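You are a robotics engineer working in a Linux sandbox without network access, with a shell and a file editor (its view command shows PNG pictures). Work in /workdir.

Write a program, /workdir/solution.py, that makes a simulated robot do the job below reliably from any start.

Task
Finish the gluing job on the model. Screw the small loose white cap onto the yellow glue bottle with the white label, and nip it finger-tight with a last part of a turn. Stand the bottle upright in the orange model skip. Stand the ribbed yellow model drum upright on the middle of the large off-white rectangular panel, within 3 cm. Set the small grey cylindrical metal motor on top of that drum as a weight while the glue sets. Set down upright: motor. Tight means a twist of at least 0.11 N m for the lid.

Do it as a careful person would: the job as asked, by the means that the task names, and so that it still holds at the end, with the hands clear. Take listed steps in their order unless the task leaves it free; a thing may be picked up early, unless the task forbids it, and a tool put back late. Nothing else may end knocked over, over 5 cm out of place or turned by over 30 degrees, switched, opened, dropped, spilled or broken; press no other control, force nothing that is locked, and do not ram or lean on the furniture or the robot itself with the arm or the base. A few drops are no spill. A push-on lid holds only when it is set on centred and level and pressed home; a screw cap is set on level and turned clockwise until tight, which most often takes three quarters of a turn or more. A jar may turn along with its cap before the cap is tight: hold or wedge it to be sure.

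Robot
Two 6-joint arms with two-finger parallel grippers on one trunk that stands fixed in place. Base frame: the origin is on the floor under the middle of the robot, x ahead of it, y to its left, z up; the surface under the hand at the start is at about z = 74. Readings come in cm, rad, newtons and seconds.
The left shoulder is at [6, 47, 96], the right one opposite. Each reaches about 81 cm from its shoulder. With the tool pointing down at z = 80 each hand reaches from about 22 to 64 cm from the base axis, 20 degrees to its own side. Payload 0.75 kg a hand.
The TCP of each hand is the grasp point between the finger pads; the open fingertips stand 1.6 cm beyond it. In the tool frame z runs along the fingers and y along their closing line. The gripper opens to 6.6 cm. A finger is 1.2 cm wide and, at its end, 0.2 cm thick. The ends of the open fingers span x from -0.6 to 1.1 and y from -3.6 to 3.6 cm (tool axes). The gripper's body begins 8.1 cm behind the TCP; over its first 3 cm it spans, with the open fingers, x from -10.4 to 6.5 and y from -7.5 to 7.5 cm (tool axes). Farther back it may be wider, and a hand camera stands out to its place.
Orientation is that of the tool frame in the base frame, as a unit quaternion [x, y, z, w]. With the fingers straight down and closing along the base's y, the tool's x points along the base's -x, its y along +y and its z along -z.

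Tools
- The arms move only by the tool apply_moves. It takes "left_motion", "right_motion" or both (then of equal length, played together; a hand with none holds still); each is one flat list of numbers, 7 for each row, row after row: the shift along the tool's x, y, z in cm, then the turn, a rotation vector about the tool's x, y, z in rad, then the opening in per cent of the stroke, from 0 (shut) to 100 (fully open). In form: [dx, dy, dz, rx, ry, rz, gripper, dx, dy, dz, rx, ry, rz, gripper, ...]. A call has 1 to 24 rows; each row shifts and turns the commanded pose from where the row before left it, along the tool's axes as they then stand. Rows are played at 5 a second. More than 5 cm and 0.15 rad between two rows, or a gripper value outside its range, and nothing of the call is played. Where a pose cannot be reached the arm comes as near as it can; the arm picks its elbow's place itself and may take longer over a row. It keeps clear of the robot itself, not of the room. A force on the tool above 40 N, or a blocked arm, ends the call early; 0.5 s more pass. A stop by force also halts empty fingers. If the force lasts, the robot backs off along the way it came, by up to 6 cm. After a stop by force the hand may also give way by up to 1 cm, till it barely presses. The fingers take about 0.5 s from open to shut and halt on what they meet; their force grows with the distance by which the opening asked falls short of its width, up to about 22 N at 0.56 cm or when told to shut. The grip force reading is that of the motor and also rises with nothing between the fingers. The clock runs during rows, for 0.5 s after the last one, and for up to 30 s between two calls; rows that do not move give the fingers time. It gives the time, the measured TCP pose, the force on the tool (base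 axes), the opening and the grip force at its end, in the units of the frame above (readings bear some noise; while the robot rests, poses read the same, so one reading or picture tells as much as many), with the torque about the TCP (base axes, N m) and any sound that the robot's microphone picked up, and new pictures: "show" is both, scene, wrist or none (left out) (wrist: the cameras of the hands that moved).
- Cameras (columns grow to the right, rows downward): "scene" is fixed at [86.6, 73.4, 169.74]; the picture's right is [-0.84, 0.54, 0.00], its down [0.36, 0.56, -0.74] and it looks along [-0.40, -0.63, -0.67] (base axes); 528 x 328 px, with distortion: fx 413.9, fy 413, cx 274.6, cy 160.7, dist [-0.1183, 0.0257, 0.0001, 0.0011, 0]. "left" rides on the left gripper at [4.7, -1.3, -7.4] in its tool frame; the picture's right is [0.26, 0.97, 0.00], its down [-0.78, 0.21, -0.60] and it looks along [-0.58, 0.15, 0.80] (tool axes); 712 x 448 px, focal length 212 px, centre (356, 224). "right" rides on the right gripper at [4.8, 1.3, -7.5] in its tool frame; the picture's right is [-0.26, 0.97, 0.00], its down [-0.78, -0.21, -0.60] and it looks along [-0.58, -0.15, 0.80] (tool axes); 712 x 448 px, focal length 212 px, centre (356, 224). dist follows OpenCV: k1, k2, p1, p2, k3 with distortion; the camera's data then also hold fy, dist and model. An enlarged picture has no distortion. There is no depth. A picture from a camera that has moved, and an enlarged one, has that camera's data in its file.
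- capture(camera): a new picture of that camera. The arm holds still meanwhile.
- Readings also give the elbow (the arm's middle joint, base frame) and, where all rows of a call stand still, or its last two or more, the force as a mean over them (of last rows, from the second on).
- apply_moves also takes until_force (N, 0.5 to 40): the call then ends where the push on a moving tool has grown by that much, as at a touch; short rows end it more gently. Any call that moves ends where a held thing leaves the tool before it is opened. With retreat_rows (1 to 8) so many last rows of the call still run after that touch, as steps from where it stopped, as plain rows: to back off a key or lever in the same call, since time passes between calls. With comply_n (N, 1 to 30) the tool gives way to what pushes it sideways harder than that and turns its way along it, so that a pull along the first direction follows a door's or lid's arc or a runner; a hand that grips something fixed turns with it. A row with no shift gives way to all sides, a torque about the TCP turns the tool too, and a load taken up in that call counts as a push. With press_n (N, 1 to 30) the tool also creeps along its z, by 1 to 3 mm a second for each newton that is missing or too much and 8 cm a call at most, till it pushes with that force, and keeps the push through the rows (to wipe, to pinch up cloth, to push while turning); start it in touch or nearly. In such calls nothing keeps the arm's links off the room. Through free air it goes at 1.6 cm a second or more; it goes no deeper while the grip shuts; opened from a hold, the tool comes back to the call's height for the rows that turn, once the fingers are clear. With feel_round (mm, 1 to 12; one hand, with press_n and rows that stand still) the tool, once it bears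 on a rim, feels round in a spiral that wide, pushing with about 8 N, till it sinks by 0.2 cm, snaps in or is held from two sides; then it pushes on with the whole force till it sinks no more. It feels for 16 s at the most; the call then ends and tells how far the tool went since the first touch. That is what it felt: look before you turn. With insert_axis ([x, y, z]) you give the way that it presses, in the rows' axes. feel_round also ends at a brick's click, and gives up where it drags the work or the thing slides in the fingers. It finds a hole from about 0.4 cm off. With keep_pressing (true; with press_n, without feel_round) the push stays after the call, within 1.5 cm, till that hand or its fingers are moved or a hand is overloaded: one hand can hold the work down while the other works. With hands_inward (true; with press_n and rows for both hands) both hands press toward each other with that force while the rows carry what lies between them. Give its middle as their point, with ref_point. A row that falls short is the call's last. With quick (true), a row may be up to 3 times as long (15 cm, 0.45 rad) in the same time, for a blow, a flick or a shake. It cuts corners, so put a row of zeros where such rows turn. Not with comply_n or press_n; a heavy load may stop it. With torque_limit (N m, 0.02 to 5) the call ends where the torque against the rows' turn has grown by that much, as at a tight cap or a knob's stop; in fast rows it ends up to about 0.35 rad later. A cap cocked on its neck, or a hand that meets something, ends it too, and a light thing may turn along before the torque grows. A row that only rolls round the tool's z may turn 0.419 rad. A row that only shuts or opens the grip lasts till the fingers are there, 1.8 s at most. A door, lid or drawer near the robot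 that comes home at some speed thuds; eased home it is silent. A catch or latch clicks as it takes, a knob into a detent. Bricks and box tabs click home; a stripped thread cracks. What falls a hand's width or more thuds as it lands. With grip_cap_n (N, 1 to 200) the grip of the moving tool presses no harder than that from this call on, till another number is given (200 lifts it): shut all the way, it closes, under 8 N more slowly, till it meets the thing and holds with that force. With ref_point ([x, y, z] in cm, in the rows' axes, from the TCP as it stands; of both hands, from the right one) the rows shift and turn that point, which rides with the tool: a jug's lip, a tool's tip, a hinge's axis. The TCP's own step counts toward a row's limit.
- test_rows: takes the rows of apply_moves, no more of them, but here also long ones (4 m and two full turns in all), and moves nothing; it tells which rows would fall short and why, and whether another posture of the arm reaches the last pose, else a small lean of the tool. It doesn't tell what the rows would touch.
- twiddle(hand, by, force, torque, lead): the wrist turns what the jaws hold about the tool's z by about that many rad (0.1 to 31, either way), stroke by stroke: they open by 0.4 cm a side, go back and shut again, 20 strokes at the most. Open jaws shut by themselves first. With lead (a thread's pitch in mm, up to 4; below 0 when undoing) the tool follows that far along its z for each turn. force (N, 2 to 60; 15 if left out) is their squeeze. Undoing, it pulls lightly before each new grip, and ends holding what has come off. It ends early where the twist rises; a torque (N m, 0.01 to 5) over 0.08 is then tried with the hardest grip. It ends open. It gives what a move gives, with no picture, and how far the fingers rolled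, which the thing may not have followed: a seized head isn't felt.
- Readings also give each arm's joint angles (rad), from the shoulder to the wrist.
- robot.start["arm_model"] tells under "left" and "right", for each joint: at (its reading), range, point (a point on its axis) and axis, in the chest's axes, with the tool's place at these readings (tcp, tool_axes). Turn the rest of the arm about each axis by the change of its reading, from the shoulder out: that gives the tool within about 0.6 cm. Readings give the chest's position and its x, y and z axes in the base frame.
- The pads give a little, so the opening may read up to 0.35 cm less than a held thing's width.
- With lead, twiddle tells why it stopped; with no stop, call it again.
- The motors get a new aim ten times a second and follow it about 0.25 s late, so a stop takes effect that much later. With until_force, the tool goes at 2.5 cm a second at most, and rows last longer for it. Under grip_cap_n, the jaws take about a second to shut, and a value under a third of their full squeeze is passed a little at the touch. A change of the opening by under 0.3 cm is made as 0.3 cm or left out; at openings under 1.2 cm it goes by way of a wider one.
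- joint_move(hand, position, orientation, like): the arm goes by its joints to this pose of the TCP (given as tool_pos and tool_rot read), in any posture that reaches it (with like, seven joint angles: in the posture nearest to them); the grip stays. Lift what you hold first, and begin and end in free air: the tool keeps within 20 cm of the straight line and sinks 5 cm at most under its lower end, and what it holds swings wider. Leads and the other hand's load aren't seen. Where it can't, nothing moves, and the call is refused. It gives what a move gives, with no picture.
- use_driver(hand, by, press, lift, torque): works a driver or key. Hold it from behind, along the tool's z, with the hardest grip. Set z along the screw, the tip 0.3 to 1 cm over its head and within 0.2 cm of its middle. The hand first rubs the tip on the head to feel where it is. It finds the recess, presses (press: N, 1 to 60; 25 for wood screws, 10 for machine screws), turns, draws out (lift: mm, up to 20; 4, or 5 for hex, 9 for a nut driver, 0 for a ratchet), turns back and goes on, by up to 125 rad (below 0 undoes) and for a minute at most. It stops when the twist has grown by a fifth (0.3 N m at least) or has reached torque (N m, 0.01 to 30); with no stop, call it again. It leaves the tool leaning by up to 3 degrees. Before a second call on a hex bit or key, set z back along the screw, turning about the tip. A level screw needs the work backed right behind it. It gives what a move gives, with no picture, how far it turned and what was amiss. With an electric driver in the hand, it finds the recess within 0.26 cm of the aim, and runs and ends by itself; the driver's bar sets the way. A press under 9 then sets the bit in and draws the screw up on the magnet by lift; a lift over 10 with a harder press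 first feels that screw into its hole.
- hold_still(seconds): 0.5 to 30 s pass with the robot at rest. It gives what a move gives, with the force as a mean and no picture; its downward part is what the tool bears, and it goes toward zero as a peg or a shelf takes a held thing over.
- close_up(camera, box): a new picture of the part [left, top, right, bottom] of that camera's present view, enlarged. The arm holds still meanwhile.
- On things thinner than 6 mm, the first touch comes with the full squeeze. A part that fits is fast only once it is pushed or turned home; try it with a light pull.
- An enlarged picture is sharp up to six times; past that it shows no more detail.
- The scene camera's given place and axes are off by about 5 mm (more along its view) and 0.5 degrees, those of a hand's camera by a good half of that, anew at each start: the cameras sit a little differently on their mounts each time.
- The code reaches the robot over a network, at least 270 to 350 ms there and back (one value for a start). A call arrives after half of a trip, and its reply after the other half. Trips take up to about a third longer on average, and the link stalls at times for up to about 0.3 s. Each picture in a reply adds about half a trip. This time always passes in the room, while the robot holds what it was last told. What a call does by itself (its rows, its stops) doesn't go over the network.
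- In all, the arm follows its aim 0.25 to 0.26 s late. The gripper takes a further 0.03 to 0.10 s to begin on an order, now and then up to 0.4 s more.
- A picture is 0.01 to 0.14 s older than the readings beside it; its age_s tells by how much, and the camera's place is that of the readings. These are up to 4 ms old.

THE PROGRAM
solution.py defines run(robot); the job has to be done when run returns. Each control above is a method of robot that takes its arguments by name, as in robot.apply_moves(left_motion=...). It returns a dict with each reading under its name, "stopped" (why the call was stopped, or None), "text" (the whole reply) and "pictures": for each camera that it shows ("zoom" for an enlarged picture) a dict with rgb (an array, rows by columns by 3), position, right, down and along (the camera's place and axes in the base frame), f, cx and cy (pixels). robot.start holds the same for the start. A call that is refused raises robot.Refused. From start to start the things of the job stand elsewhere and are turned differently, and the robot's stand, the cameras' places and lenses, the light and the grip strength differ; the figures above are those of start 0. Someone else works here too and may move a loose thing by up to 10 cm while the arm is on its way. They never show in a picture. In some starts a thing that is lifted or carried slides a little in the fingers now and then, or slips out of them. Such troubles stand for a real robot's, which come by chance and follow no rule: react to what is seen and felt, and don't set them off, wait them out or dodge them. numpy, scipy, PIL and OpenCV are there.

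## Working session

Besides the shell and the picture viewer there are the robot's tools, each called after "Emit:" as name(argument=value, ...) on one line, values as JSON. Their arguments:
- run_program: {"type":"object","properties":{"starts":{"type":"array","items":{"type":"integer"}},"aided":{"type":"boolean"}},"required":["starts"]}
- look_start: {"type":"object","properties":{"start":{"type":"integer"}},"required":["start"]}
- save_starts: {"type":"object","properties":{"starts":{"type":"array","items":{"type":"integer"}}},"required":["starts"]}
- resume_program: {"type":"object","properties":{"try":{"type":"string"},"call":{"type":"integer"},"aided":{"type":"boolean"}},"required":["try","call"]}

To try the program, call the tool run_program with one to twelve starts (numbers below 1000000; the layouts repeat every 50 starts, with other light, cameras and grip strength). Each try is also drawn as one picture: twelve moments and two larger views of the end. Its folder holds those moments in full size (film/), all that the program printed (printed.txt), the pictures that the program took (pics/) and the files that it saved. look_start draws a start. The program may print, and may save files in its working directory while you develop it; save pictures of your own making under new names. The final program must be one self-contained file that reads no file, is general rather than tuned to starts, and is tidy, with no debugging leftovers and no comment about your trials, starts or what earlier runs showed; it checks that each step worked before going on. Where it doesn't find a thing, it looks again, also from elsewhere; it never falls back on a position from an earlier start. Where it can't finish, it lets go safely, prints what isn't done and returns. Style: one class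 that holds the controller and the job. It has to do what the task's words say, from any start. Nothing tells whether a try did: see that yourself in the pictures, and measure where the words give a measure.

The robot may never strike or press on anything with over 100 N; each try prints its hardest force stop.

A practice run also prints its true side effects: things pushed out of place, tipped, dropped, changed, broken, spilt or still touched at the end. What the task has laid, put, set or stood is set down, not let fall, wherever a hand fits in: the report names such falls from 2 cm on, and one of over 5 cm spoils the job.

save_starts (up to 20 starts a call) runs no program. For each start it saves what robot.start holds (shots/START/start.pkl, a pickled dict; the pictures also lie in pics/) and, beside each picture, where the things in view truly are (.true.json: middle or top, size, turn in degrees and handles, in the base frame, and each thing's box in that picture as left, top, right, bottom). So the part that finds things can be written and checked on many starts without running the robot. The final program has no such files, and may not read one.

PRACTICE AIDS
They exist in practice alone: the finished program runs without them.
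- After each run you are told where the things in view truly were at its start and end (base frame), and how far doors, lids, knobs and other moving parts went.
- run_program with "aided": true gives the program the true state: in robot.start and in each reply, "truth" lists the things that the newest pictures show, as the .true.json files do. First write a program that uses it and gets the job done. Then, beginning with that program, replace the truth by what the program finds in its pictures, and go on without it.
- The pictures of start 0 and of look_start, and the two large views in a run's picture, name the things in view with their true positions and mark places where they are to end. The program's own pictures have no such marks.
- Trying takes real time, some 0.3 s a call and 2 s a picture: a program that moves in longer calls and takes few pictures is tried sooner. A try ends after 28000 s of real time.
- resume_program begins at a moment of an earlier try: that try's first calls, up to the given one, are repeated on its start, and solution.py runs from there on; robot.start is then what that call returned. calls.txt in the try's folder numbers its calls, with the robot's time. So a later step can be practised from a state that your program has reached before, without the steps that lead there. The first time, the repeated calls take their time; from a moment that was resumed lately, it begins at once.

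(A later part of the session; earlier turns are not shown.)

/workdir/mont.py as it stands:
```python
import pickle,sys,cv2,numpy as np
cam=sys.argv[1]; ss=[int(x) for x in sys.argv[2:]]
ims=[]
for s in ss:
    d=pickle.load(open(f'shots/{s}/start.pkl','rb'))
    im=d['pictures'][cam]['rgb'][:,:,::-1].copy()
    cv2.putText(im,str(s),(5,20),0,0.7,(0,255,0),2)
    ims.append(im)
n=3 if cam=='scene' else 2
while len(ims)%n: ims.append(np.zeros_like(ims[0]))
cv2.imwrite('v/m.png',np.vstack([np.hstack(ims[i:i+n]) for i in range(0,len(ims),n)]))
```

View /workdir/v/m.png

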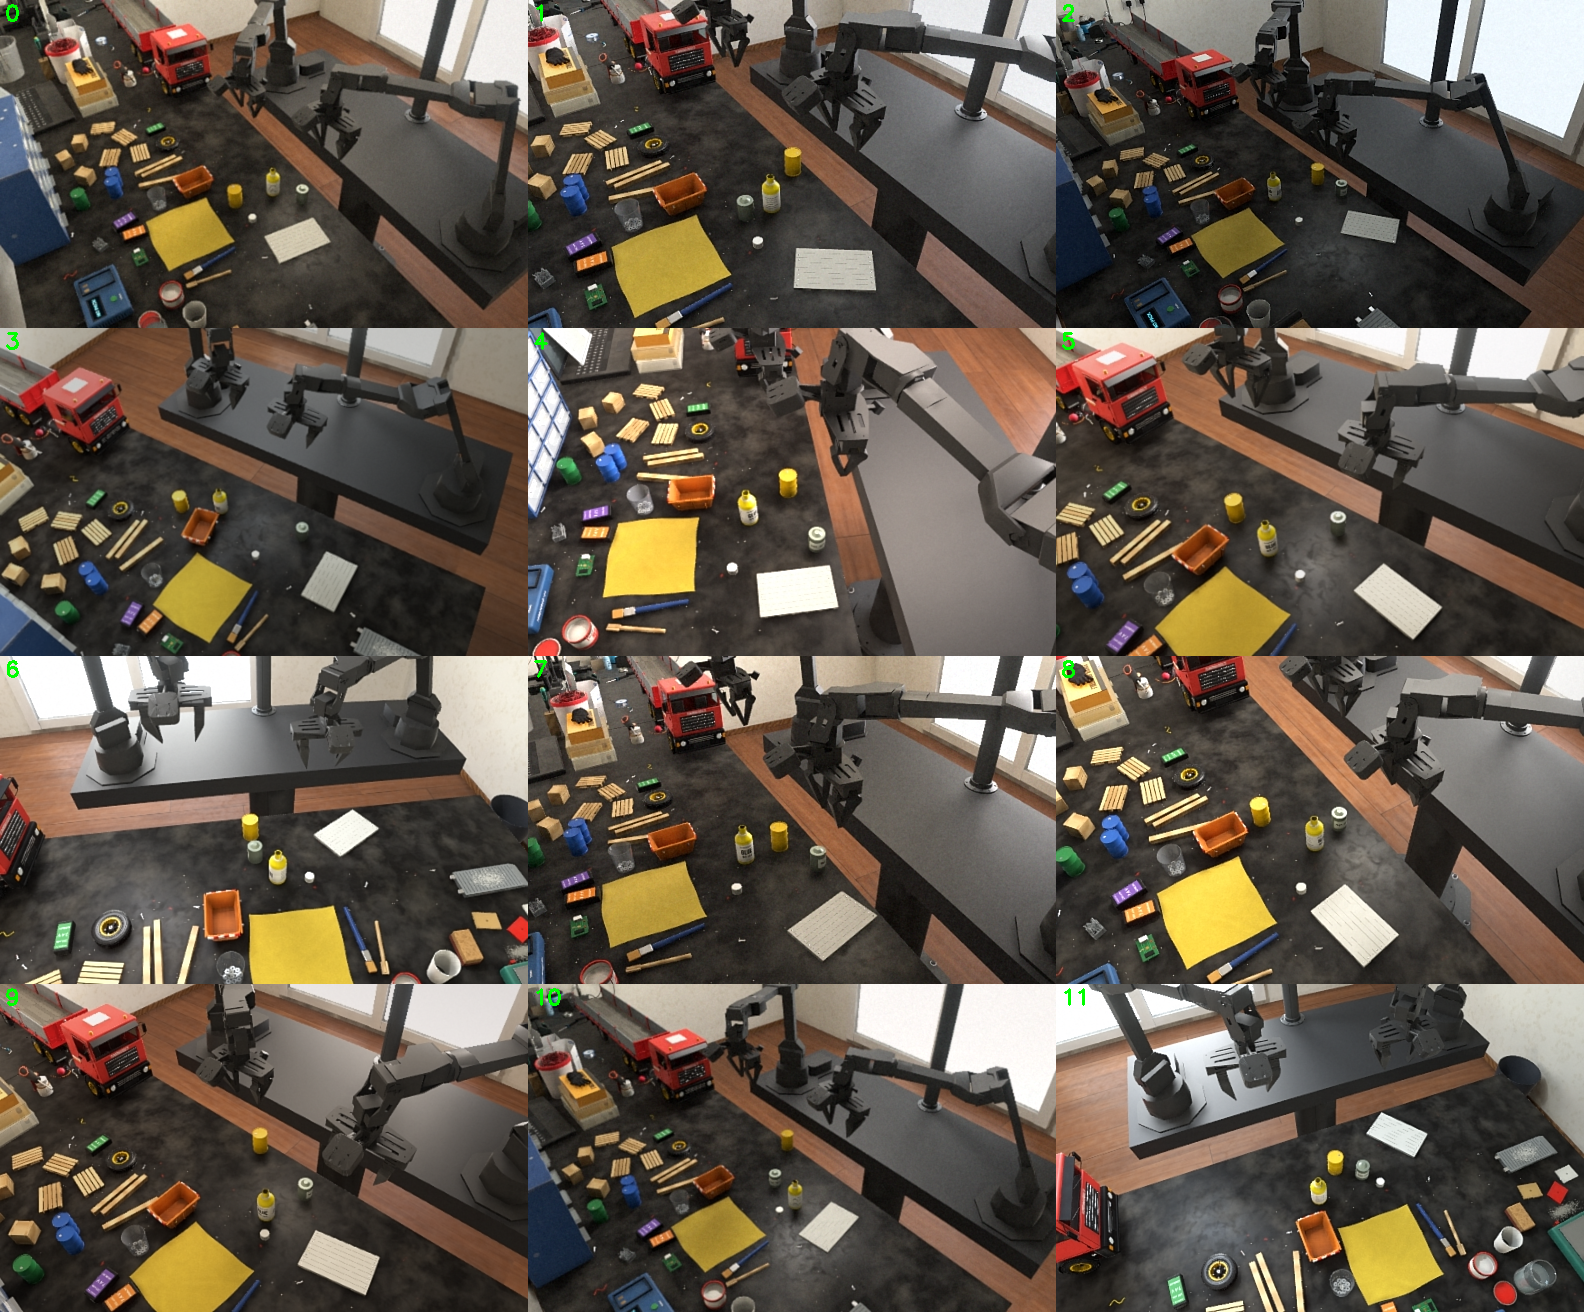

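View /workdir/v/s0.png

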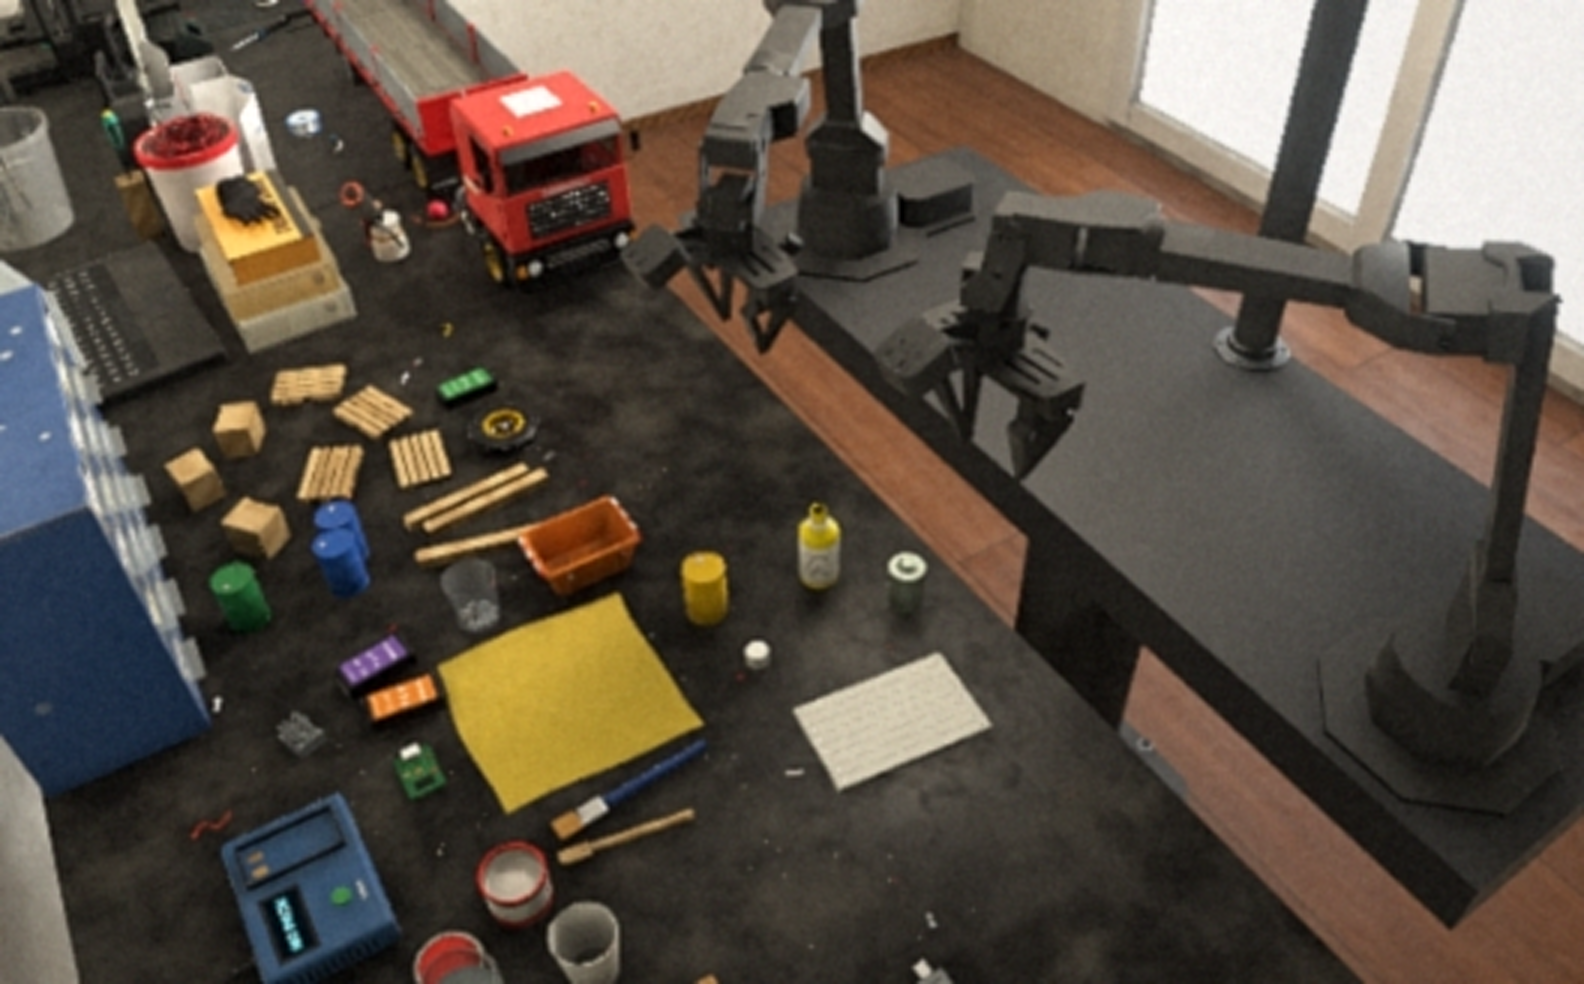

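```bash
cd /workdir; python3 mont.py scene 12 13 14 15 16 17 18 19 20 21 22 23 24 25 26; cp v/m.png v/m1.png; python3 mont.py left 1 2 3 4 5 6; python3 - <<'E'
import pickle,numpy as np
for s in range(40):
    d=pickle.load(open(f'shots/{s}/start.pkl','rb'))
    p=d['pictures']
    print(s,p['scene']['position'],p['scene']['f'],p['scene']['rgb'].shape[:2],p['left']['f'],p['left']['rgb'].shape[:2],p['right']['f'],d['left_tool_pos'],d['right_tool_pos'],d['chest position'])
E
```

```text
0 [ 86.6   73.4  169.74] 413.9 (328, 528) 212.1 (448, 712) 212.1 [32.23, 14.74, 103.69] [38.09, -17.23, 98.92] [0.0, -0.0, 95.99]
1 [ 73.75  55.88 142.94] 413.9 (328, 528) 212.1 (448, 712) 212.1 [34.12, 9.5, 101.3] [39.08, -27.4, 104.44] [-0.02, -0.0, 96.01]
2 [ 96.55  75.44 162.29] 413.9 (328, 528) 212.1 (448, 712) 212.1 [34.68, 7.0, 98.77] [35.97, -21.25, 103.74] [-0.01, -0.01, 96.0]
3 [ 99.68  38.53 181.68] 413.9 (328, 528) 212.1 (448, 712) 212.1 [28.8, 3.64, 105.33] [30.45, -18.06, 111.52] [0.0, 0.03, 95.99]
4 [ 40.26  53.99 153.78] 413.9 (328, 528) 212.1 (448, 712) 212.1 [27.81, 8.19, 107.59] [36.84, -19.71, 103.37] [0.01, -0.0, 96.0]
5 [ 87.97  32.7  152.92] 413.9 (328, 528) 212.1 (448, 712) 212.1 [34.96, 5.56, 98.8] [37.72, -25.81, 106.78] [0.02, -0.0, 95.99]
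6 [ 99.54 -14.9  147.01] 356.9 (328, 528) 212.1 (448, 712) 212.1 [34.8, 6.47, 98.75] [34.43, -23.82, 108.38] [0.01, -0.0, 96.0]
7 [ 66.11  62.13 139.23] 413.9 (328, 528) 212.1 (448, 712) 212.1 [33.75, 10.65, 98.8] [37.89, -23.05, 106.05] [-0.01, -0.0, 96.0]
8 [ 75.03  50.11 154.71] 413.9 (328, 528) 212.1 (448, 712) 212.1 [33.56, 11.26, 98.87] [32.38, -14.26, 101.85] [-0.01, -0.01, 96.0]
9 [ 84.63  40.13 156.43] 389.2 (328, 528) 212.1 (448, 712) 212.1 [40.48, 23.04, 102.34] [33.8, -10.49, 98.83] [-0.02, -0.01, 96.01]
10 [ 99.49  63.22 167.23] 413.9 (328, 528) 212.1 (448, 712) 212.1 [34.82, 6.52, 103.34] [39.84, -28.06, 106.16] [0.0, -0.0, 95.99]
11 [ 85.63 -26.77 155.88] 335.1 (328, 528) 212.1 (448, 712) 212.1 [33.66, 10.88, 102.95] [34.08, -24.17, 107.3] [0.0, -0.0, 95.99]
12 [ 58.66  65.88 135.26] 413.9 (328, 528) 212.1 (448, 712) 212.1 [28.32, 6.32, 105.34] [32.19, -14.77, 105.6] [-0.0, 0.0, 95.99]
13 [ 80.24  35.53 157.31] 398.9 (328, 528) 212.1 (448, 712) 212.1 [27.72, 8.64, 106.36] [29.77, -19.22, 110.76] [0.01, -0.0, 96.0]
14 [108.    63.67 157.48] 413.9 (328, 528) 212.1 (448, 712) 212.1 [35.24, 3.25, 98.75] [33.9, -24.56, 108.16] [0.0, -0.01, 96.0]
15 [ 79.27  55.62 155.83] 385.6 (328, 528) 212.1 (448, 712) 212.1 [38.37, 16.49, 98.84] [33.35, -11.86, 102.15] [-0.01, -0.01, 96.0]
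16 [ 38.88 -63.73 132.64] 398.9 (328, 528) 212.1 (448, 712) 212.1 [33.67, 10.9, 98.88] [33.35, -11.87, 105.39] [-0.01, 0.01, 96.01]
17 [ 88.19 -22.36 161.87] 325.9 (328, 528) 212.1 (448, 712) 212.1 [34.63, 7.38, 98.79] [34.52, -23.64, 106.31] [-0.02, 0.01, 96.02]
18 [ 98.95  23.83 143.04] 413.9 (328, 528) 212.1 (448, 712) 212.1 [28.6, 5.12, 107.12] [41.24, -38.77, 105.83] [0.01, -0.01, 95.99]
19 [ 24.45  82.98 135.24] 357.1 (328, 528) 212.1 (448, 712) 212.1 [32.69, 13.6, 98.89] [33.74, -10.61, 98.86] [0.0, 0.01, 96.0]
20 [100.59  20.96 133.45] 413.9 (328, 528) 212.1 (448, 712) 212.1 [28.79, 3.08, 106.7] [33.97, -24.37, 110.06] [-0.0, -0.01, 96.01]
21 [ 81.55  27.83 146.71] 391.3 (328, 528) 212.1 (448, 712) 212.1 [33.29, 11.94, 101.4] [31.81, -15.67, 104.05] [-0.01, -0.01, 95.99]
22 [ 77.8   34.71 163.54] 407.8 (328, 528) 212.1 (448, 712) 212.1 [33.92, 10.1, 98.83] [35.08, -22.76, 107.59] [0.01, -0.0, 96.01]
23 [ 92.88  92.69 151.34] 413.9 (328, 528) 212.1 (448, 712) 212.1 [38.34, 16.74, 98.81] [32.12, -15.07, 105.42] [-0.01, 0.0, 96.0]
24 [ 89.63  27.28 140.68] 385.4 (328, 528) 212.1 (448, 712) 212.1 [28.67, 4.6, 104.68] [33.27, -25.42, 106.49] [-0.0, 0.01, 95.99]
25 [ 93.26  41.41 148.08] 413.9 (328, 528) 212.1 (448, 712) 212.1 [34.42, 8.36, 98.78] [31.54, -16.06, 104.09] [-0.01, 0.01, 95.99]
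26 [ 75.75  55.97 141.57] 352.9 (328, 528) 212.1 (448, 712) 212.1 [35.11, 4.63, 98.71] [32.59, -26.17, 110.78] [-0.02, 0.01, 96.0]
27 [ 98.17  24.89 147.1 ] 413.9 (328, 528) 212.1 (448, 712) 212.1 [33.67, 10.94, 98.83] [34.94, -23.06, 108.16] [0.01, -0.0, 96.0]
28 [ 91.76  12.08 154.98] 413.9 (328, 528) 212.1 (448, 712) 212.1 [35.09, 4.58, 98.72] [40.03, -29.3, 104.88] [0.01, 0.02, 96.0]
29 [ 67.5   57.83 146.79] 413.9 (328, 528) 212.1 (448, 712) 212.1 [34.65, 7.34, 98.78] [34.75, -23.34, 108.05] [-0.01, -0.0, 95.99]
30 [106.59  74.02 160.66] 413.9 (328, 528) 212.1 (448, 712) 212.1 [32.52, 14.03, 106.05] [31.71, -15.77, 108.86] [0.01, -0.01, 95.98]
31 [ 73.39 -53.89 134.66] 348.4 (328, 528) 212.1 (448, 712) 212.1 [32.41, 14.23, 104.94] [27.96, -7.7, 106.22] [-0.0, -0.01, 96.0]
32 [-18.17 -37.53 152.14] 413.9 (328, 528) 212.1 (448, 712) 212.1 [28.56, 5.27, 107.42] [35.37, -22.29, 107.29] [0.01, 0.0, 96.0]
33 [ 82.06  60.08 135.37] 398.9 (328, 528) 212.1 (448, 712) 212.1 [32.6, 13.76, 98.89] [36.37, -20.6, 102.44] [-0.02, 0.01, 95.99]
34 [106.34  62.97 169.56] 413.9 (328, 528) 212.1 (448, 712) 212.1 [33.28, 12.19, 101.81] [40.68, -25.24, 104.16] [0.01, 0.0, 96.01]
35 [ 79.38  42.33 152.23] 413.9 (328, 528) 212.1 (448, 712) 212.1 [33.51, 11.53, 105.0] [34.37, -23.87, 104.74] [-0.02, 0.01, 96.0]
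36 [ 68.05 -35.71 160.14] 325.9 (328, 528) 212.1 (448, 712) 212.1 [33.37, 11.78, 100.95] [38.48, -27.94, 105.69] [-0.02, 0.01, 96.01]
37 [ 98.98   6.85 139.57] 385.7 (328, 528) 212.1 (448, 712) 212.1 [27.77, 8.36, 107.29] [36.96, -19.52, 103.23] [0.01, -0.01, 96.0]
38 [ 89.93  -2.08 159.83] 372.7 (328, 528) 212.1 (448, 712) 212.1 [27.87, 8.08, 107.1] [38.16, -17.17, 98.91] [-0.01, -0.0, 96.0]
39 [101.    30.4  132.86] 413.9 (328, 528) 212.1 (448, 712) 212.1 [28.45, 5.67, 104.17] [43.27, -31.48, 102.03] [0.01, 0.0, 96.01]
```

View /workdir/v/m1.png

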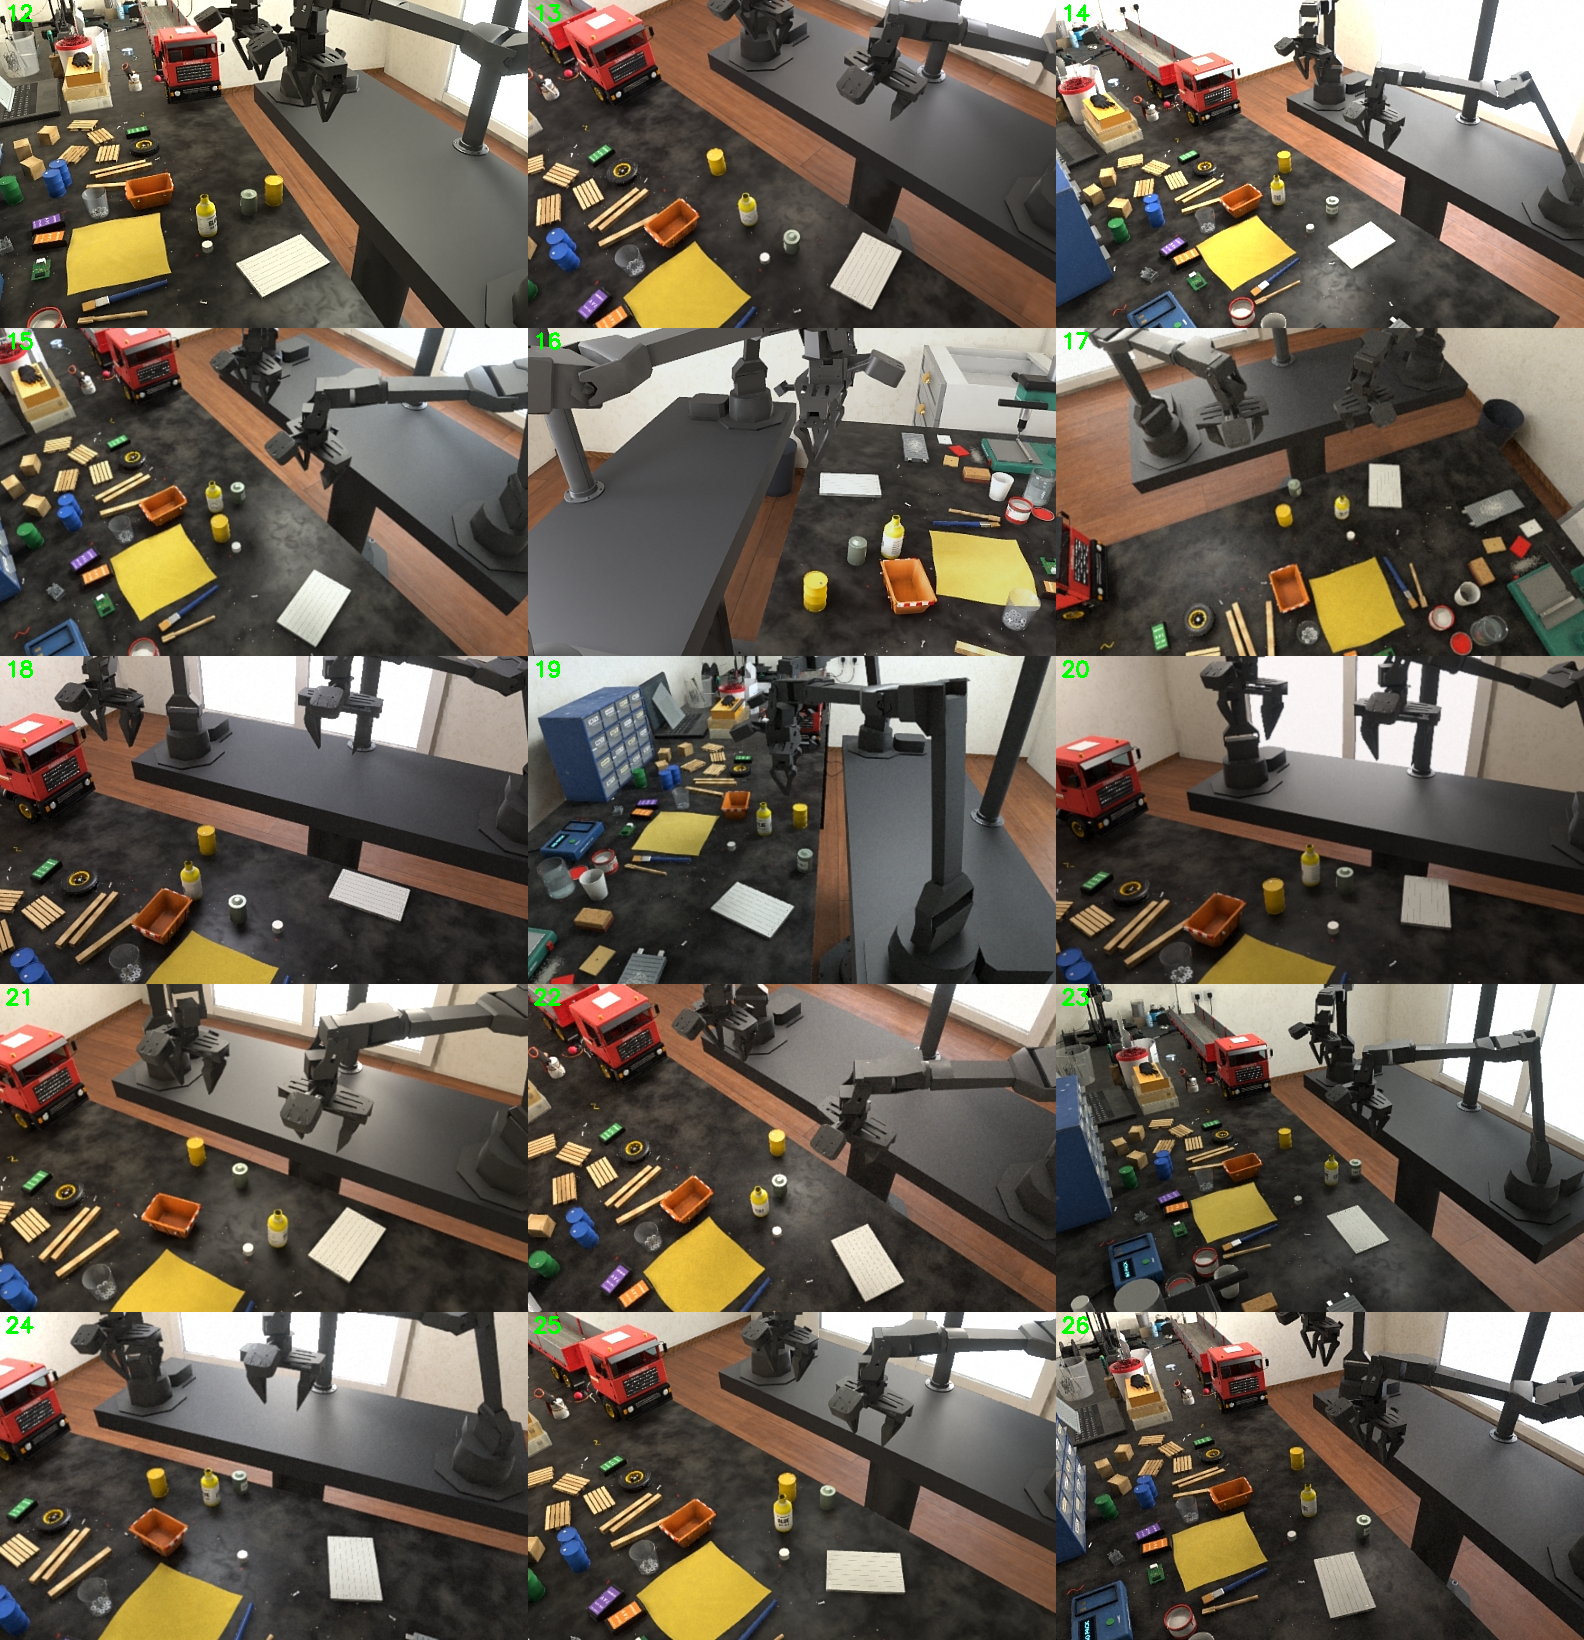

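View /workdir/v/m.png

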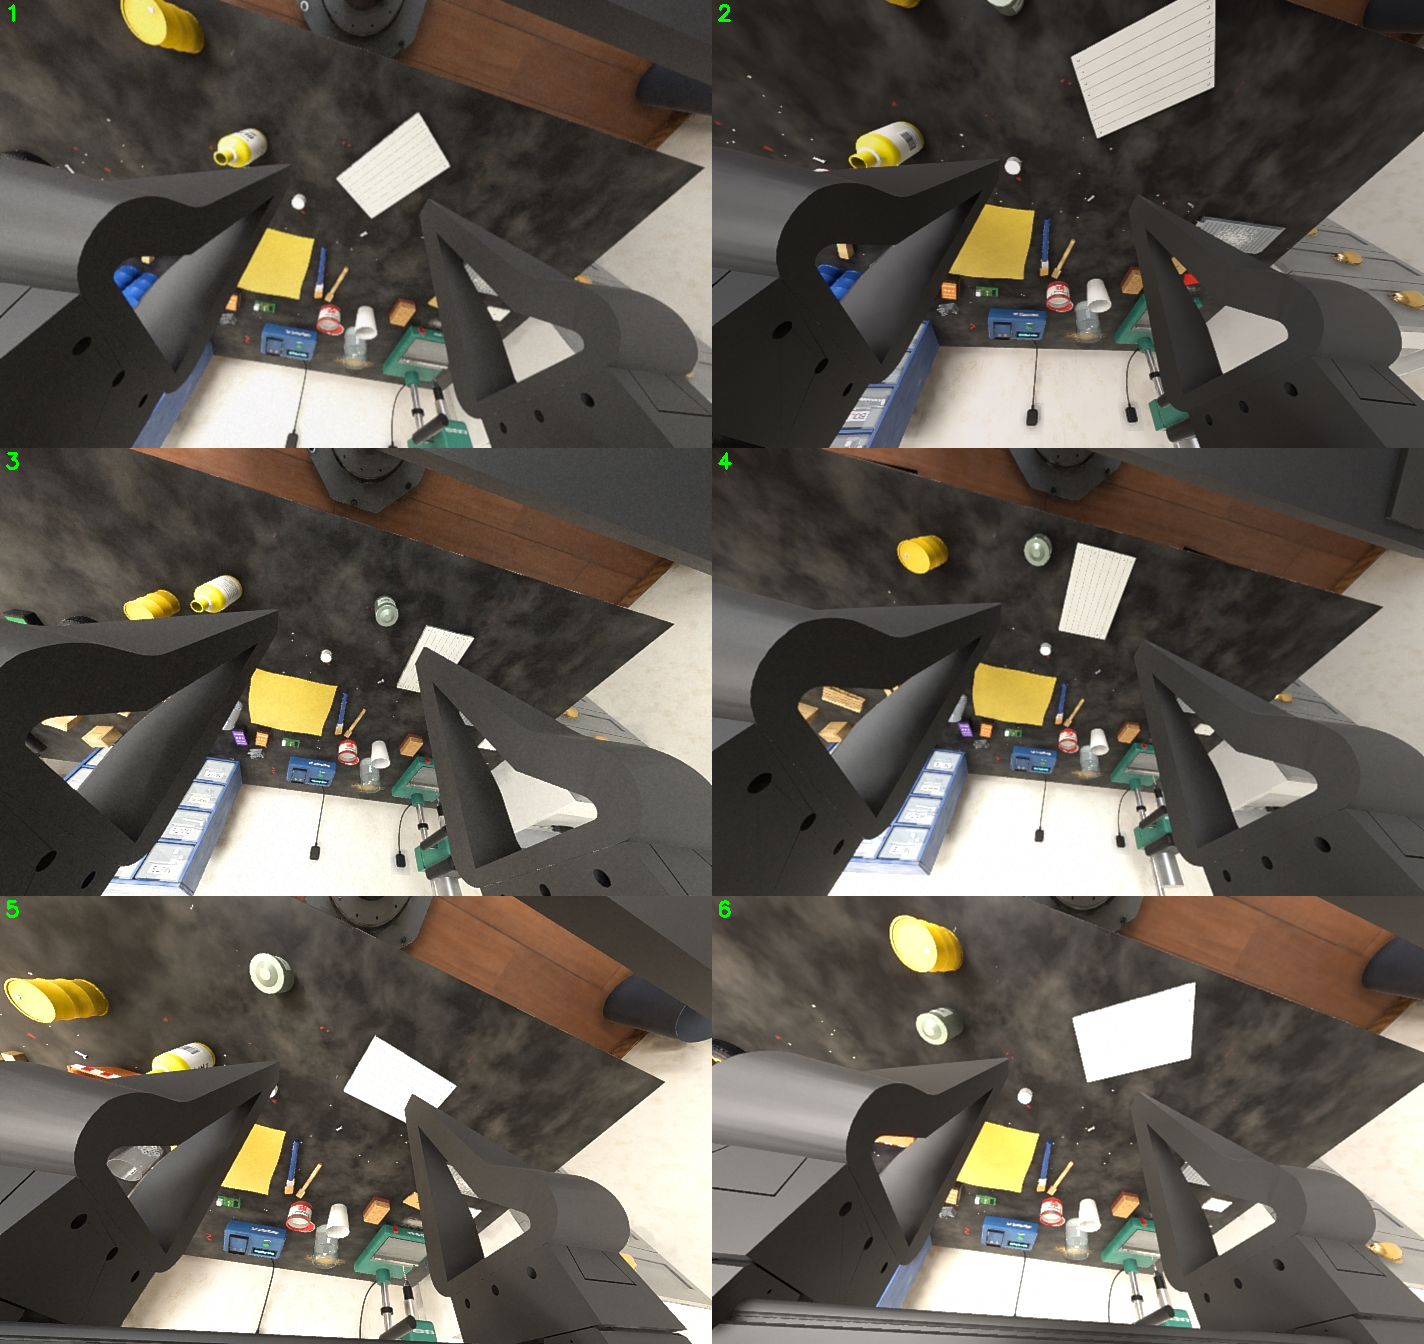

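```bash
cd /workdir; python3 - <<'E'
import pickle,numpy as np
from scipy.spatial.transform import Rotation as R
np.set_printoptions(precision=2,suppress=True,linewidth=200)
for s in range(0,40,2):
    d=pickle.load(open(f'shots/{s}/start.pkl','rb'))
    out=[]
    for h in ['left','right']:
        p=d['pictures'][h]
        Rt=R.from_quat(d[h+'_tool_rot']).as_matrix()
        out+= [Rt.T@(p['position']-np.array(d[h+'_tool_pos'])), Rt.T@p['along'], Rt.T@p['right']]
    print(s,*out)
E
cat > solution.py <<'E'
import pickle, numpy as np
def run(robot):
    out={}
    import time
    t=time.time()
    r=robot.close_up(camera='scene', box=[220,160,340,235])
    print(r['text']); print({k:v for k,v in r['pictures']['zoom'].items() if k!='rgb'}, r['pictures']['zoom']['rgb'].shape)
    r=robot.close_up(camera='left', box=[140,30,320,190])
    print(r['text']); print({k:v for k,v in r['pictures']['zoom'].items() if k!='rgb'}, r['pictures']['zoom']['rgb'].shape)
    r=robot.close_up(camera='scene', box=[280,50,400,170])
    r=robot.close_up(camera='scene', box=[0,0,528,328])
    print(r['text']); print({k:v for k,v in r['pictures']['zoom'].items() if k!='rgb'}, r['pictures']['zoom']['rgb'].shape)
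    r=robot.close_up(camera='left', box=[0,0,712,448])
    print(r['text']); print({k:v for k,v in r['pictures']['zoom'].items() if k!='rgb'}, r['pictures']['zoom']['rgb'].shape)
    r=robot.apply_moves(left_motion=[0,0,2,0,0,0,100]*3,show='both')
    print(r['text']); print(r.keys()); print(r.get('truth'))
    r=robot.test_rows(left_motion=[0,0,20,0,0,0,100, -60,0,0,0,0,0,100])
    print(r)
    r=robot.hold_still(seconds=1)
    print(r)
    import os; print(os.getcwd(), os.listdir('.'))
E
```

```text
0 [ 4.68 -1.16 -7.38] [-0.58  0.15  0.8 ] [0.26 0.97 0.  ] [ 4.9   1.34 -7.41] [-0.58 -0.16  0.8 ] [-0.26  0.97  0.  ]
2 [ 4.7  -1.31 -7.51] [-0.58  0.15  0.8 ] [0.26 0.97 0.  ] [ 4.84  1.37 -7.41] [-0.58 -0.15  0.8 ] [-0.26  0.97  0.  ]
4 [ 4.8  -1.17 -7.47] [-0.58  0.15  0.8 ] [0.25 0.97 0.  ] [ 4.88  1.25 -7.4 ] [-0.58 -0.15  0.8 ] [-0.26  0.97  0.  ]
6 [ 4.89 -1.41 -7.48] [-0.58  0.15  0.8 ] [ 0.25  0.97 -0.  ] [ 4.7   1.24 -7.4 ] [-0.57 -0.15  0.8 ] [-0.26  0.97 -0.  ]
8 [ 4.73 -1.23 -7.48] [-0.58  0.15  0.8 ] [0.26 0.97 0.  ] [ 4.83  1.33 -7.41] [-0.58 -0.15  0.8 ] [-0.25  0.97  0.  ]
10 [ 4.91 -1.26 -7.46] [-0.58  0.15  0.8 ] [ 0.26  0.97 -0.  ] [ 4.79  1.2  -7.46] [-0.58 -0.15  0.8 ] [-0.26  0.97  0.  ]
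12 [ 4.91 -1.34 -7.48] [-0.58  0.15  0.8 ] [0.26 0.97 0.  ] [ 4.74  1.25 -7.43] [-0.58 -0.15  0.8 ] [-0.26  0.97  0.  ]
14 [ 4.79 -1.21 -7.47] [-0.58  0.16  0.8 ] [ 0.26  0.97 -0.  ] [ 4.87  1.27 -7.42] [-0.58 -0.15  0.8 ] [-0.26  0.97 -0.  ]
16 [ 4.7  -1.26 -7.49] [-0.58  0.15  0.8 ] [ 0.25  0.97 -0.  ] [ 4.85  1.39 -7.42] [-0.58 -0.15  0.8 ] [-0.26  0.97  0.  ]
18 [ 4.91 -1.18 -7.5 ] [-0.58  0.15  0.8 ] [0.26 0.97 0.  ] [ 4.89  1.2  -7.41] [-0.58 -0.15  0.8 ] [-0.26  0.97 -0.  ]
20 [ 4.72 -1.24 -7.49] [-0.58  0.15  0.8 ] [ 0.26  0.97 -0.  ] [ 4.87  1.31 -7.42] [-0.58 -0.15  0.8 ] [-0.26  0.97 -0.  ]
22 [ 4.72 -1.2  -7.49] [-0.58  0.15  0.8 ] [0.26 0.97 0.  ] [ 4.88  1.35 -7.43] [-0.58 -0.16  0.8 ] [-0.26  0.97  0.  ]
24 [ 4.87 -1.42 -7.46] [-0.58  0.15  0.8 ] [ 0.26  0.97 -0.  ] [ 4.72  1.29 -7.41] [-0.58 -0.15  0.8 ] [-0.26  0.97 -0.  ]
26 [ 4.8  -1.38 -7.47] [-0.58  0.15  0.8 ] [ 0.26  0.97 -0.  ] [ 4.73  1.3  -7.45] [-0.58 -0.15  0.8 ] [-0.26  0.97 -0.  ]
28 [ 4.89 -1.26 -7.51] [-0.58  0.15  0.8 ] [ 0.26  0.97 -0.  ] [ 4.8   1.18 -7.42] [-0.58 -0.15  0.8 ] [-0.26  0.97  0.  ]
30 [ 4.85 -1.36 -7.49] [-0.58  0.15  0.8 ] [0.26 0.97 0.  ] [ 4.76  1.29 -7.4 ] [-0.58 -0.15  0.8 ] [-0.26  0.97  0.  ]
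32 [ 4.78 -1.38 -7.5 ] [-0.58  0.15  0.8 ] [ 0.26  0.97 -0.  ] [ 4.72  1.31 -7.4 ] [-0.58 -0.15  0.8 ] [-0.26  0.97 -0.  ]
34 [ 4.92 -1.22 -7.47] [-0.58  0.15  0.8 ] [ 0.26  0.97 -0.  ] [ 4.82  1.16 -7.42] [-0.58 -0.15  0.8 ] [-0.25  0.97 -0.  ]
36 [ 4.68 -1.3  -7.5 ] [-0.58  0.15  0.8 ] [0.25 0.97 0.  ] [ 4.81  1.37 -7.41] [-0.58 -0.15  0.8 ] [-0.26  0.97 -0.  ]
38 [ 4.84 -1.42 -7.5 ] [-0.58  0.15  0.8 ] [ 0.26  0.97 -0.  ] [ 4.74  1.3  -7.41] [-0.58 -0.15  0.8 ] [-0.25  0.97  0.  ]
```

Emit:
run_program(starts=[0], aided=true)

```text
start 0: the program ran to its end; ended at 7 s after 8 calls; force stops 0; side effects: none; picture: runs/003_start0/film.png
truly, at the start (base frame, cm): glue bottle middle [37.6, -4.4, 78.9], turned -98.0 degrees; model skip middle [58.0, -19.5, 76.3], turned 0.0 degrees; yellow model drum middle [49.9, -6.7, 77.1], turned -100.0 degrees; spare floor panel middle [42.2, 15.5, 74.4], turned -7.0 degrees; drive motor middle [31.9, 3.3, 76.8], turned -26.0 degrees; lid middle [49.0, 2.0, 74.8], turned -90.0 degrees; model timber middle [66.0, -27.5, 74.7], turned -104.0 degrees; model timber middle [63.5, -33.8, 74.7], turned -85.0 degrees; cup of nuts middle [70.5, -18.5, 77.0], turned -90.0 degrees; yellow duster middle [67.3, -4.4, 74.0], its own corners [[57.3, 6.0, 74.1], [56.7, -13.8, 74.1], [76.6, -14.4, 74.2], [77.2, 5.3, 74.1]], 100% lying open; model timber middle [65.0, -36.0, 74.7], turned -86.0 degrees; spare wheel middle [57.0, -44.5, 75.1], turned -90.0 degrees
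truly, at the end (base frame, cm): glue bottle middle [37.6, -4.4, 78.9], turned -98.0 degrees; model skip middle [58.0, -19.5, 76.3], turned 0.0 degrees; yellow model drum middle [49.9, -6.7, 77.1], turned -100.0 degrees; spare floor panel middle [42.2, 15.5, 74.4], turned -7.0 degrees; drive motor middle [31.9, 3.3, 76.8], turned -26.0 degrees; stray screw middle [53.2, -25.7, 74.2], turned -106.0 degrees; lid middle [49.0, 2.0, 74.8], turned -90.0 degrees; model timber middle [66.0, -27.5, 74.7], turned -104.0 degrees; model timber middle [63.5, -33.8, 74.7], turned -85.0 degrees; cup of nuts middle [70.5, -18.5, 77.0], turned -90.0 degrees; yellow duster middle [67.3, -4.4, 74.0], its own corners [[57.3, 6.0, 74.1], [56.7, -13.8, 74.1], [76.6, -14.4, 74.2], [77.2, 5.3, 74.1]], 100% lying open; model timber middle [65.0, -36.0, 74.7], turned -86.0 degrees; spare wheel middle [57.0, -44.5, 75.1], turned -90.0 degrees; paint brush middle [66.4, 9.1, 74.5], turned 5.0 degrees; paint stirrer middle [69.1, 13.4, 74.4], turned -10.0 degrees
ht_grip_force': 0.0, 'right_joint angles': [0.749, 0.291, 0.0, 1.415, -0.002, 1.447, 0.745], 'right_elbow': [16.51, -37.21, 123.0], 'chest position': [0.0, -0.0, 95.99], 'chest axes': [[1.0, 0.0, 0.0], [0.0, 1.0, 0.0], [0.0, 0.0, 1.0]], 'truth': [{'name': 'glue bottle', 'centre': [37.6, -4.4, 78.9], 'size': [4.0, 4.0, 9.8], 'yaw': -98.0, 'tilt': 0, 'foot_top_z': [74.0, 83.8]}, {'name': 'model skip', 'centre': [58.0, -19.5, 76.3], 'size': [10.8, 8.6, 4.6], 'yaw': 0.0, 'tilt': 0, 'foot_top_z': [74.0, 78.6]}, {'name': 'yellow model drum', 'centre': [49.9, -6.7, 77.1], 'size': [4.2, 4.2, 6.3], 'yaw': -100.0, 'tilt': 0, 'foot_top_z': [74.0, 80.3]}, {'name': 'spare floor panel', 'centre': [42.2, 15.5, 74.4], 'size': [16.0, 10.0, 0.8], 'yaw':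 -7.0, 'tilt': 0, 'foot_top_z': [74.0, 74.8]}, {'name': 'drive motor', 'centre': [31.9, 3.3, 76.8], 'size': [3.7, 3.7, 5.6], 'yaw': -26.0, 'tilt': 0, 'foot_top_z': [74.0, 79.6]}, {'name': 'stray screw', 'centre': [53.2, -25.7, 74.2], 'size': [1.4, 0.5, 0.5], 'yaw': -106.0, 'tilt': 30, 'foot_top_z': [73.8, 74.6]}, {'name': 'lid', 'centre': [49.0, 2.0, 74.8], 'size': [2.2, 2.2, 1.6], 'yaw': -90.0, 'tilt': 0, 'foot_top_z': [74.0, 75.6]}, {'name': 'model timber', 'centre': [66.0, -27.5, 74.7], 'size': [1.4, 15.0, 1.4], 'yaw': -104.0, 'tilt': 0, 'foot_top_z': [74.0, 75.4]}, {'name': 'model timber', 'centre': [63.5, -33.8, 74.7], 'size': [1.4, 15.0, 1.4], 'yaw': -85.0, 'tilt': 0, 'foot_top_z': [74.0, 75.4]}, {'name': 'cup of nuts', 'centre': [70.5, -18.5, 77.0], 'size': [5.4, 5.3, 6.0], 'yaw': -90.0, 'tilt': 0, 'foot_top_z': [74.0, 80.0]}, {'name': 'yellow duster', 'centre': [67.3, -4.4, 74.0], 'corners': [[77.2, 5.3, 74.1], [57.3, 6.0, 74.1], [56.7, -13.8, 74.1], [76.6, -14.4, 74.2]], 'top_z': 74.2, 'own_corners': [[57.3, 6.0, 74.1], [56.7, -13.8, 74.1], [76.6, -14.4, 74.2], [77.2, 5.3, 74.1]], 'lies_open': 1.0}, {'name': 'model timber', 'centre': [65.0, -36.0, 74.7], 'size': [1.4, 15.0, 1.4], 'yaw': -86.0, 'tilt': 0, 'foot_top_z': [74.0, 75.4]}, {'name': 'spare wheel', 'centre': [57.0, -44.5, 75.1], 'size': [8.6, 8.6, 2.2], 'yaw': -90.0, 'tilt': 0, 'foot_top_z': [74.0, 76.2]}, {'name': 'paint brush', 'centre': [66.4, 9.1, 74.5], 'size': [15.8, 1.8, 1.2], 'yaw': 5.0, 'tilt': 14, 'foot_top_z': [73.6, 75.4]}, {'name': 'paint stirrer', 'centre': [69.1, 13.4, 74.4], 'size': [12.2, 1.4, 0.8], 'yaw': -10.0, 'tilt': 15, 'foot_top_z': [73.8, 75.0]}], 'pictures': {}}
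/workdir/runs/003_start0 ['.link', 'solution.py', 'printed.txt', 'pics']
```

```bash
cd /workdir/runs/003_start0; ls . pics; cut -c1-700 printed.txt | grep -v "^left_\|^right_\|^chest" | head -40; cat calls.txt
```

```text
.:
calls.txt
film
film.png
pics
printed.txt
solution.py

pics:
000_left.json
000_left.png
000_right.json
000_right.png
000_scene.json
000_scene.png
001_zoom.json
001_zoom.png
002_zoom.json
002_zoom.png
003_zoom.json
003_zoom.png
004_zoom.json
004_zoom.png
005_zoom.json
005_zoom.png
006_left.json
006_left.png
006_scene.json
006_scene.png
4.34 times; it has an f, cx and cy of its own
{'position': array([ 86.6 ,  73.4 , 169.74]), 'right': array([-0.8415,  0.5403,  0.    ]), 'down': array([ 0.3608,  0.5619, -0.7444]), 'along': array([-0.4022, -0.6264, -0.6677]), 'f': 1796.4, 'cx': 240.5, 'cy': 3.0, 'age_s': 0.083} (328, 528, 3)
2.80 times; it has an f, cx and cy of its own
{'position': array([ 27.57,  13.51, 111.1 ]), 'right': array([-0.2539,  0.9672,  0.0094]), 'down': array([0.7813, 0.1992, 0.5915]), 'along': array([ 0.5702,  0.1575, -0.8062]), 'f': 594.0, 'cx': 708.8, 'cy': 543.2, 'age_s': 0.031} (448, 712, 3)
0.93 times; it has an f, cx and cy of its own
{'position': array([ 86.6 ,  73.4 , 169.74]), 'right': array([-0.8415,  0.5403,  0.    ]), 'down': array([ 0.3608,  0.5619, -0.7444]), 'along': array([-0.4022, -0.6264, -0.6677]), 'f': 384.0, 'cx': 276.2, 'cy': 160.7, 'age_s': 0.078} (328, 528, 3)
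1.00 times; it has an f, cx and cy of its own
{'position': array([ 27.58,  13.52, 111.1 ]), 'right': array([-0.254 ,  0.9671,  0.0095]), 'down': array([0.7814, 0.1993, 0.5914]), 'along': array([ 0.5701,  0.1576, -0.8063]), 'f': 212.1, 'cx': 356.0, 'cy': 224.0, 'age_s': 0.026} (448, 712, 3)
time_s: 3.9
left joints allow a turn about the tool's z of: [3.84, -2.094]
dict_keys(['stopped', 'text', 'time_s', 'left_tool_pos', 'left_tool_rot', 'left_contact_force', 'left_wrist_torque', 'left_grip_width', 'left_grip_force', 'left_joint angles', 'left_elbow', 'right_tool_pos', 'right_tool_rot', 'right_contact_force', 'right_wrist_torque', 'right_grip_width', 'right_grip_force', 'right_joint angles', 'right_elbow', "left joints allow a turn about the tool's z of", 'chest position', 'chest axes', 'truth', 'pictures'])
[{'name': 'glue bottle', 'centre': [37.6, -4.4, 78.9], 'size': [4.0, 4.0, 9.8], 'yaw': -98.0, 'tilt': 0, 'foot_top_z': [74.0, 83.8]}, {'name': 'model skip', 'centre': [58.0, -19.5, 76.3], 'size': [10.8, 8.6, 4.6], 'yaw': 0.0, 'tilt': 0, 'foot_top_z': [74.0, 78.6]}, {'name': 'yellow model drum', 'centre': [49.9, -6.7, 77.1], 'size': [4.2, 4.2, 6.3], 'yaw': -100.0, 'tilt': 0, 'foot_top_z': [74.0, 80.3]}, {'name': 'spare floor panel', 'centre': [42.2, 15.5, 74.4], 'size': [16.0, 10.0, 0.8], 'yaw': -7.0, 'tilt': 0, 'foot_top_z': [74.0, 74.8]}, {'name': 'drive motor', 'centre': [31.9, 3.3, 76.8], 'size': [3.7, 3.7, 5.6], 'yaw': -26.0, 'tilt': 0, 'foot_top_z': [74.0, 79.6]}, {'name': 'stray screw'
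{'stopped': None, 'text': 'left hand would fall short: row 2 (row 2: joint 2 at its end (1 is at the shoulder); short by 35.5 cm and 0.0 rad; no clear posture reaches the last pose from here)', 'left hand would fall short': 'row 2 (row 2: joint 2 at its end (1 is at the shoulder); short by 35.5 cm and 0.0 rad; no clear posture reaches the last pose from here)', 'truth': [{'name': 'glue bottle', 'centre': [37.6, -4.4, 78.9], 'size': [4.0, 4.0, 9.8], 'yaw': -98.0, 'tilt': 0, 'foot_top_z': [74.0, 83.8]}, {'name': 'model skip', 'centre': [58.0, -19.5, 76.3], 'size': [10.8, 8.6, 4.6], 'yaw': 0.0, 'tilt': 0, 'foot_top_z': [74.0, 78.6]}, {'name': 'yellow model drum', 'centre': [49.9, -6.7, 77.1], '
{'stopped': None, 'text': 'time_s: 6.4\nleft_tool_pos: [32.19, 14.73, 98.24]\nleft_tool_rot: [0.001, 1.0, -0.001, -0.001]\nleft_contact_force: [-0.6, -0.8, 4.6]\nleft_mean force: [0.45, -0.9, 4.95]\nleft_wrist_torque: [0.16, 0.29, 0.06]\nleft_grip_width: 6.6\nleft_grip_force: 0.1\nleft_joint angles: [0.888, 0.213, 0.0, 1.555, 0.002, 1.374, 0.885]\nleft_elbow: [13.71, 37.61, 124.11]\nright_tool_pos: [38.1, -17.21, 98.95]\nright_tool_rot: [-0.002, 1.0, -0.005, -0.003]\nright_contact_force: [-1.3, -2.5, -1.3]\nright_mean force: [-1.48, -2.23, -1.44]\nright_wrist_torque: [0.25, -0.1, 0.01]\nright_grip_width: 6.6\nright_grip_force: 0.0\nright_joint angles: [0.749, 0.291, 0.0, 1.415, -0.002, 1.447
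/workdir/runs/003_start0 ['.link', 'solution.py', 'printed.txt', 'pics']
1 0.2 s close_up
2 0.7 s close_up
3 1.3 s close_up
4 1.8 s close_up
5 2.3 s close_up
6 3.9 s apply_moves
7 4.6 s test_rows
8 6.4 s hold_still
```

```bash
cd /workdir/runs/003_start0/pics; python3 - <<'E'
import cv2,numpy as np
a=cv2.imread('001_zoom.png');b=cv2.imread('003_zoom.png');c=cv2.imread('002_zoom.png')
top=np.hstack([a,b]); top=cv2.resize(top,None,fx=1.35,fy=1.35)
c=cv2.resize(c,(top.shape[1],int(c.shape[0]*top.shape[1]/c.shape[1])))
cv2.imwrite('/workdir/v/m.png',np.vstack([top,c]))
E
```

```text
(no output)
```

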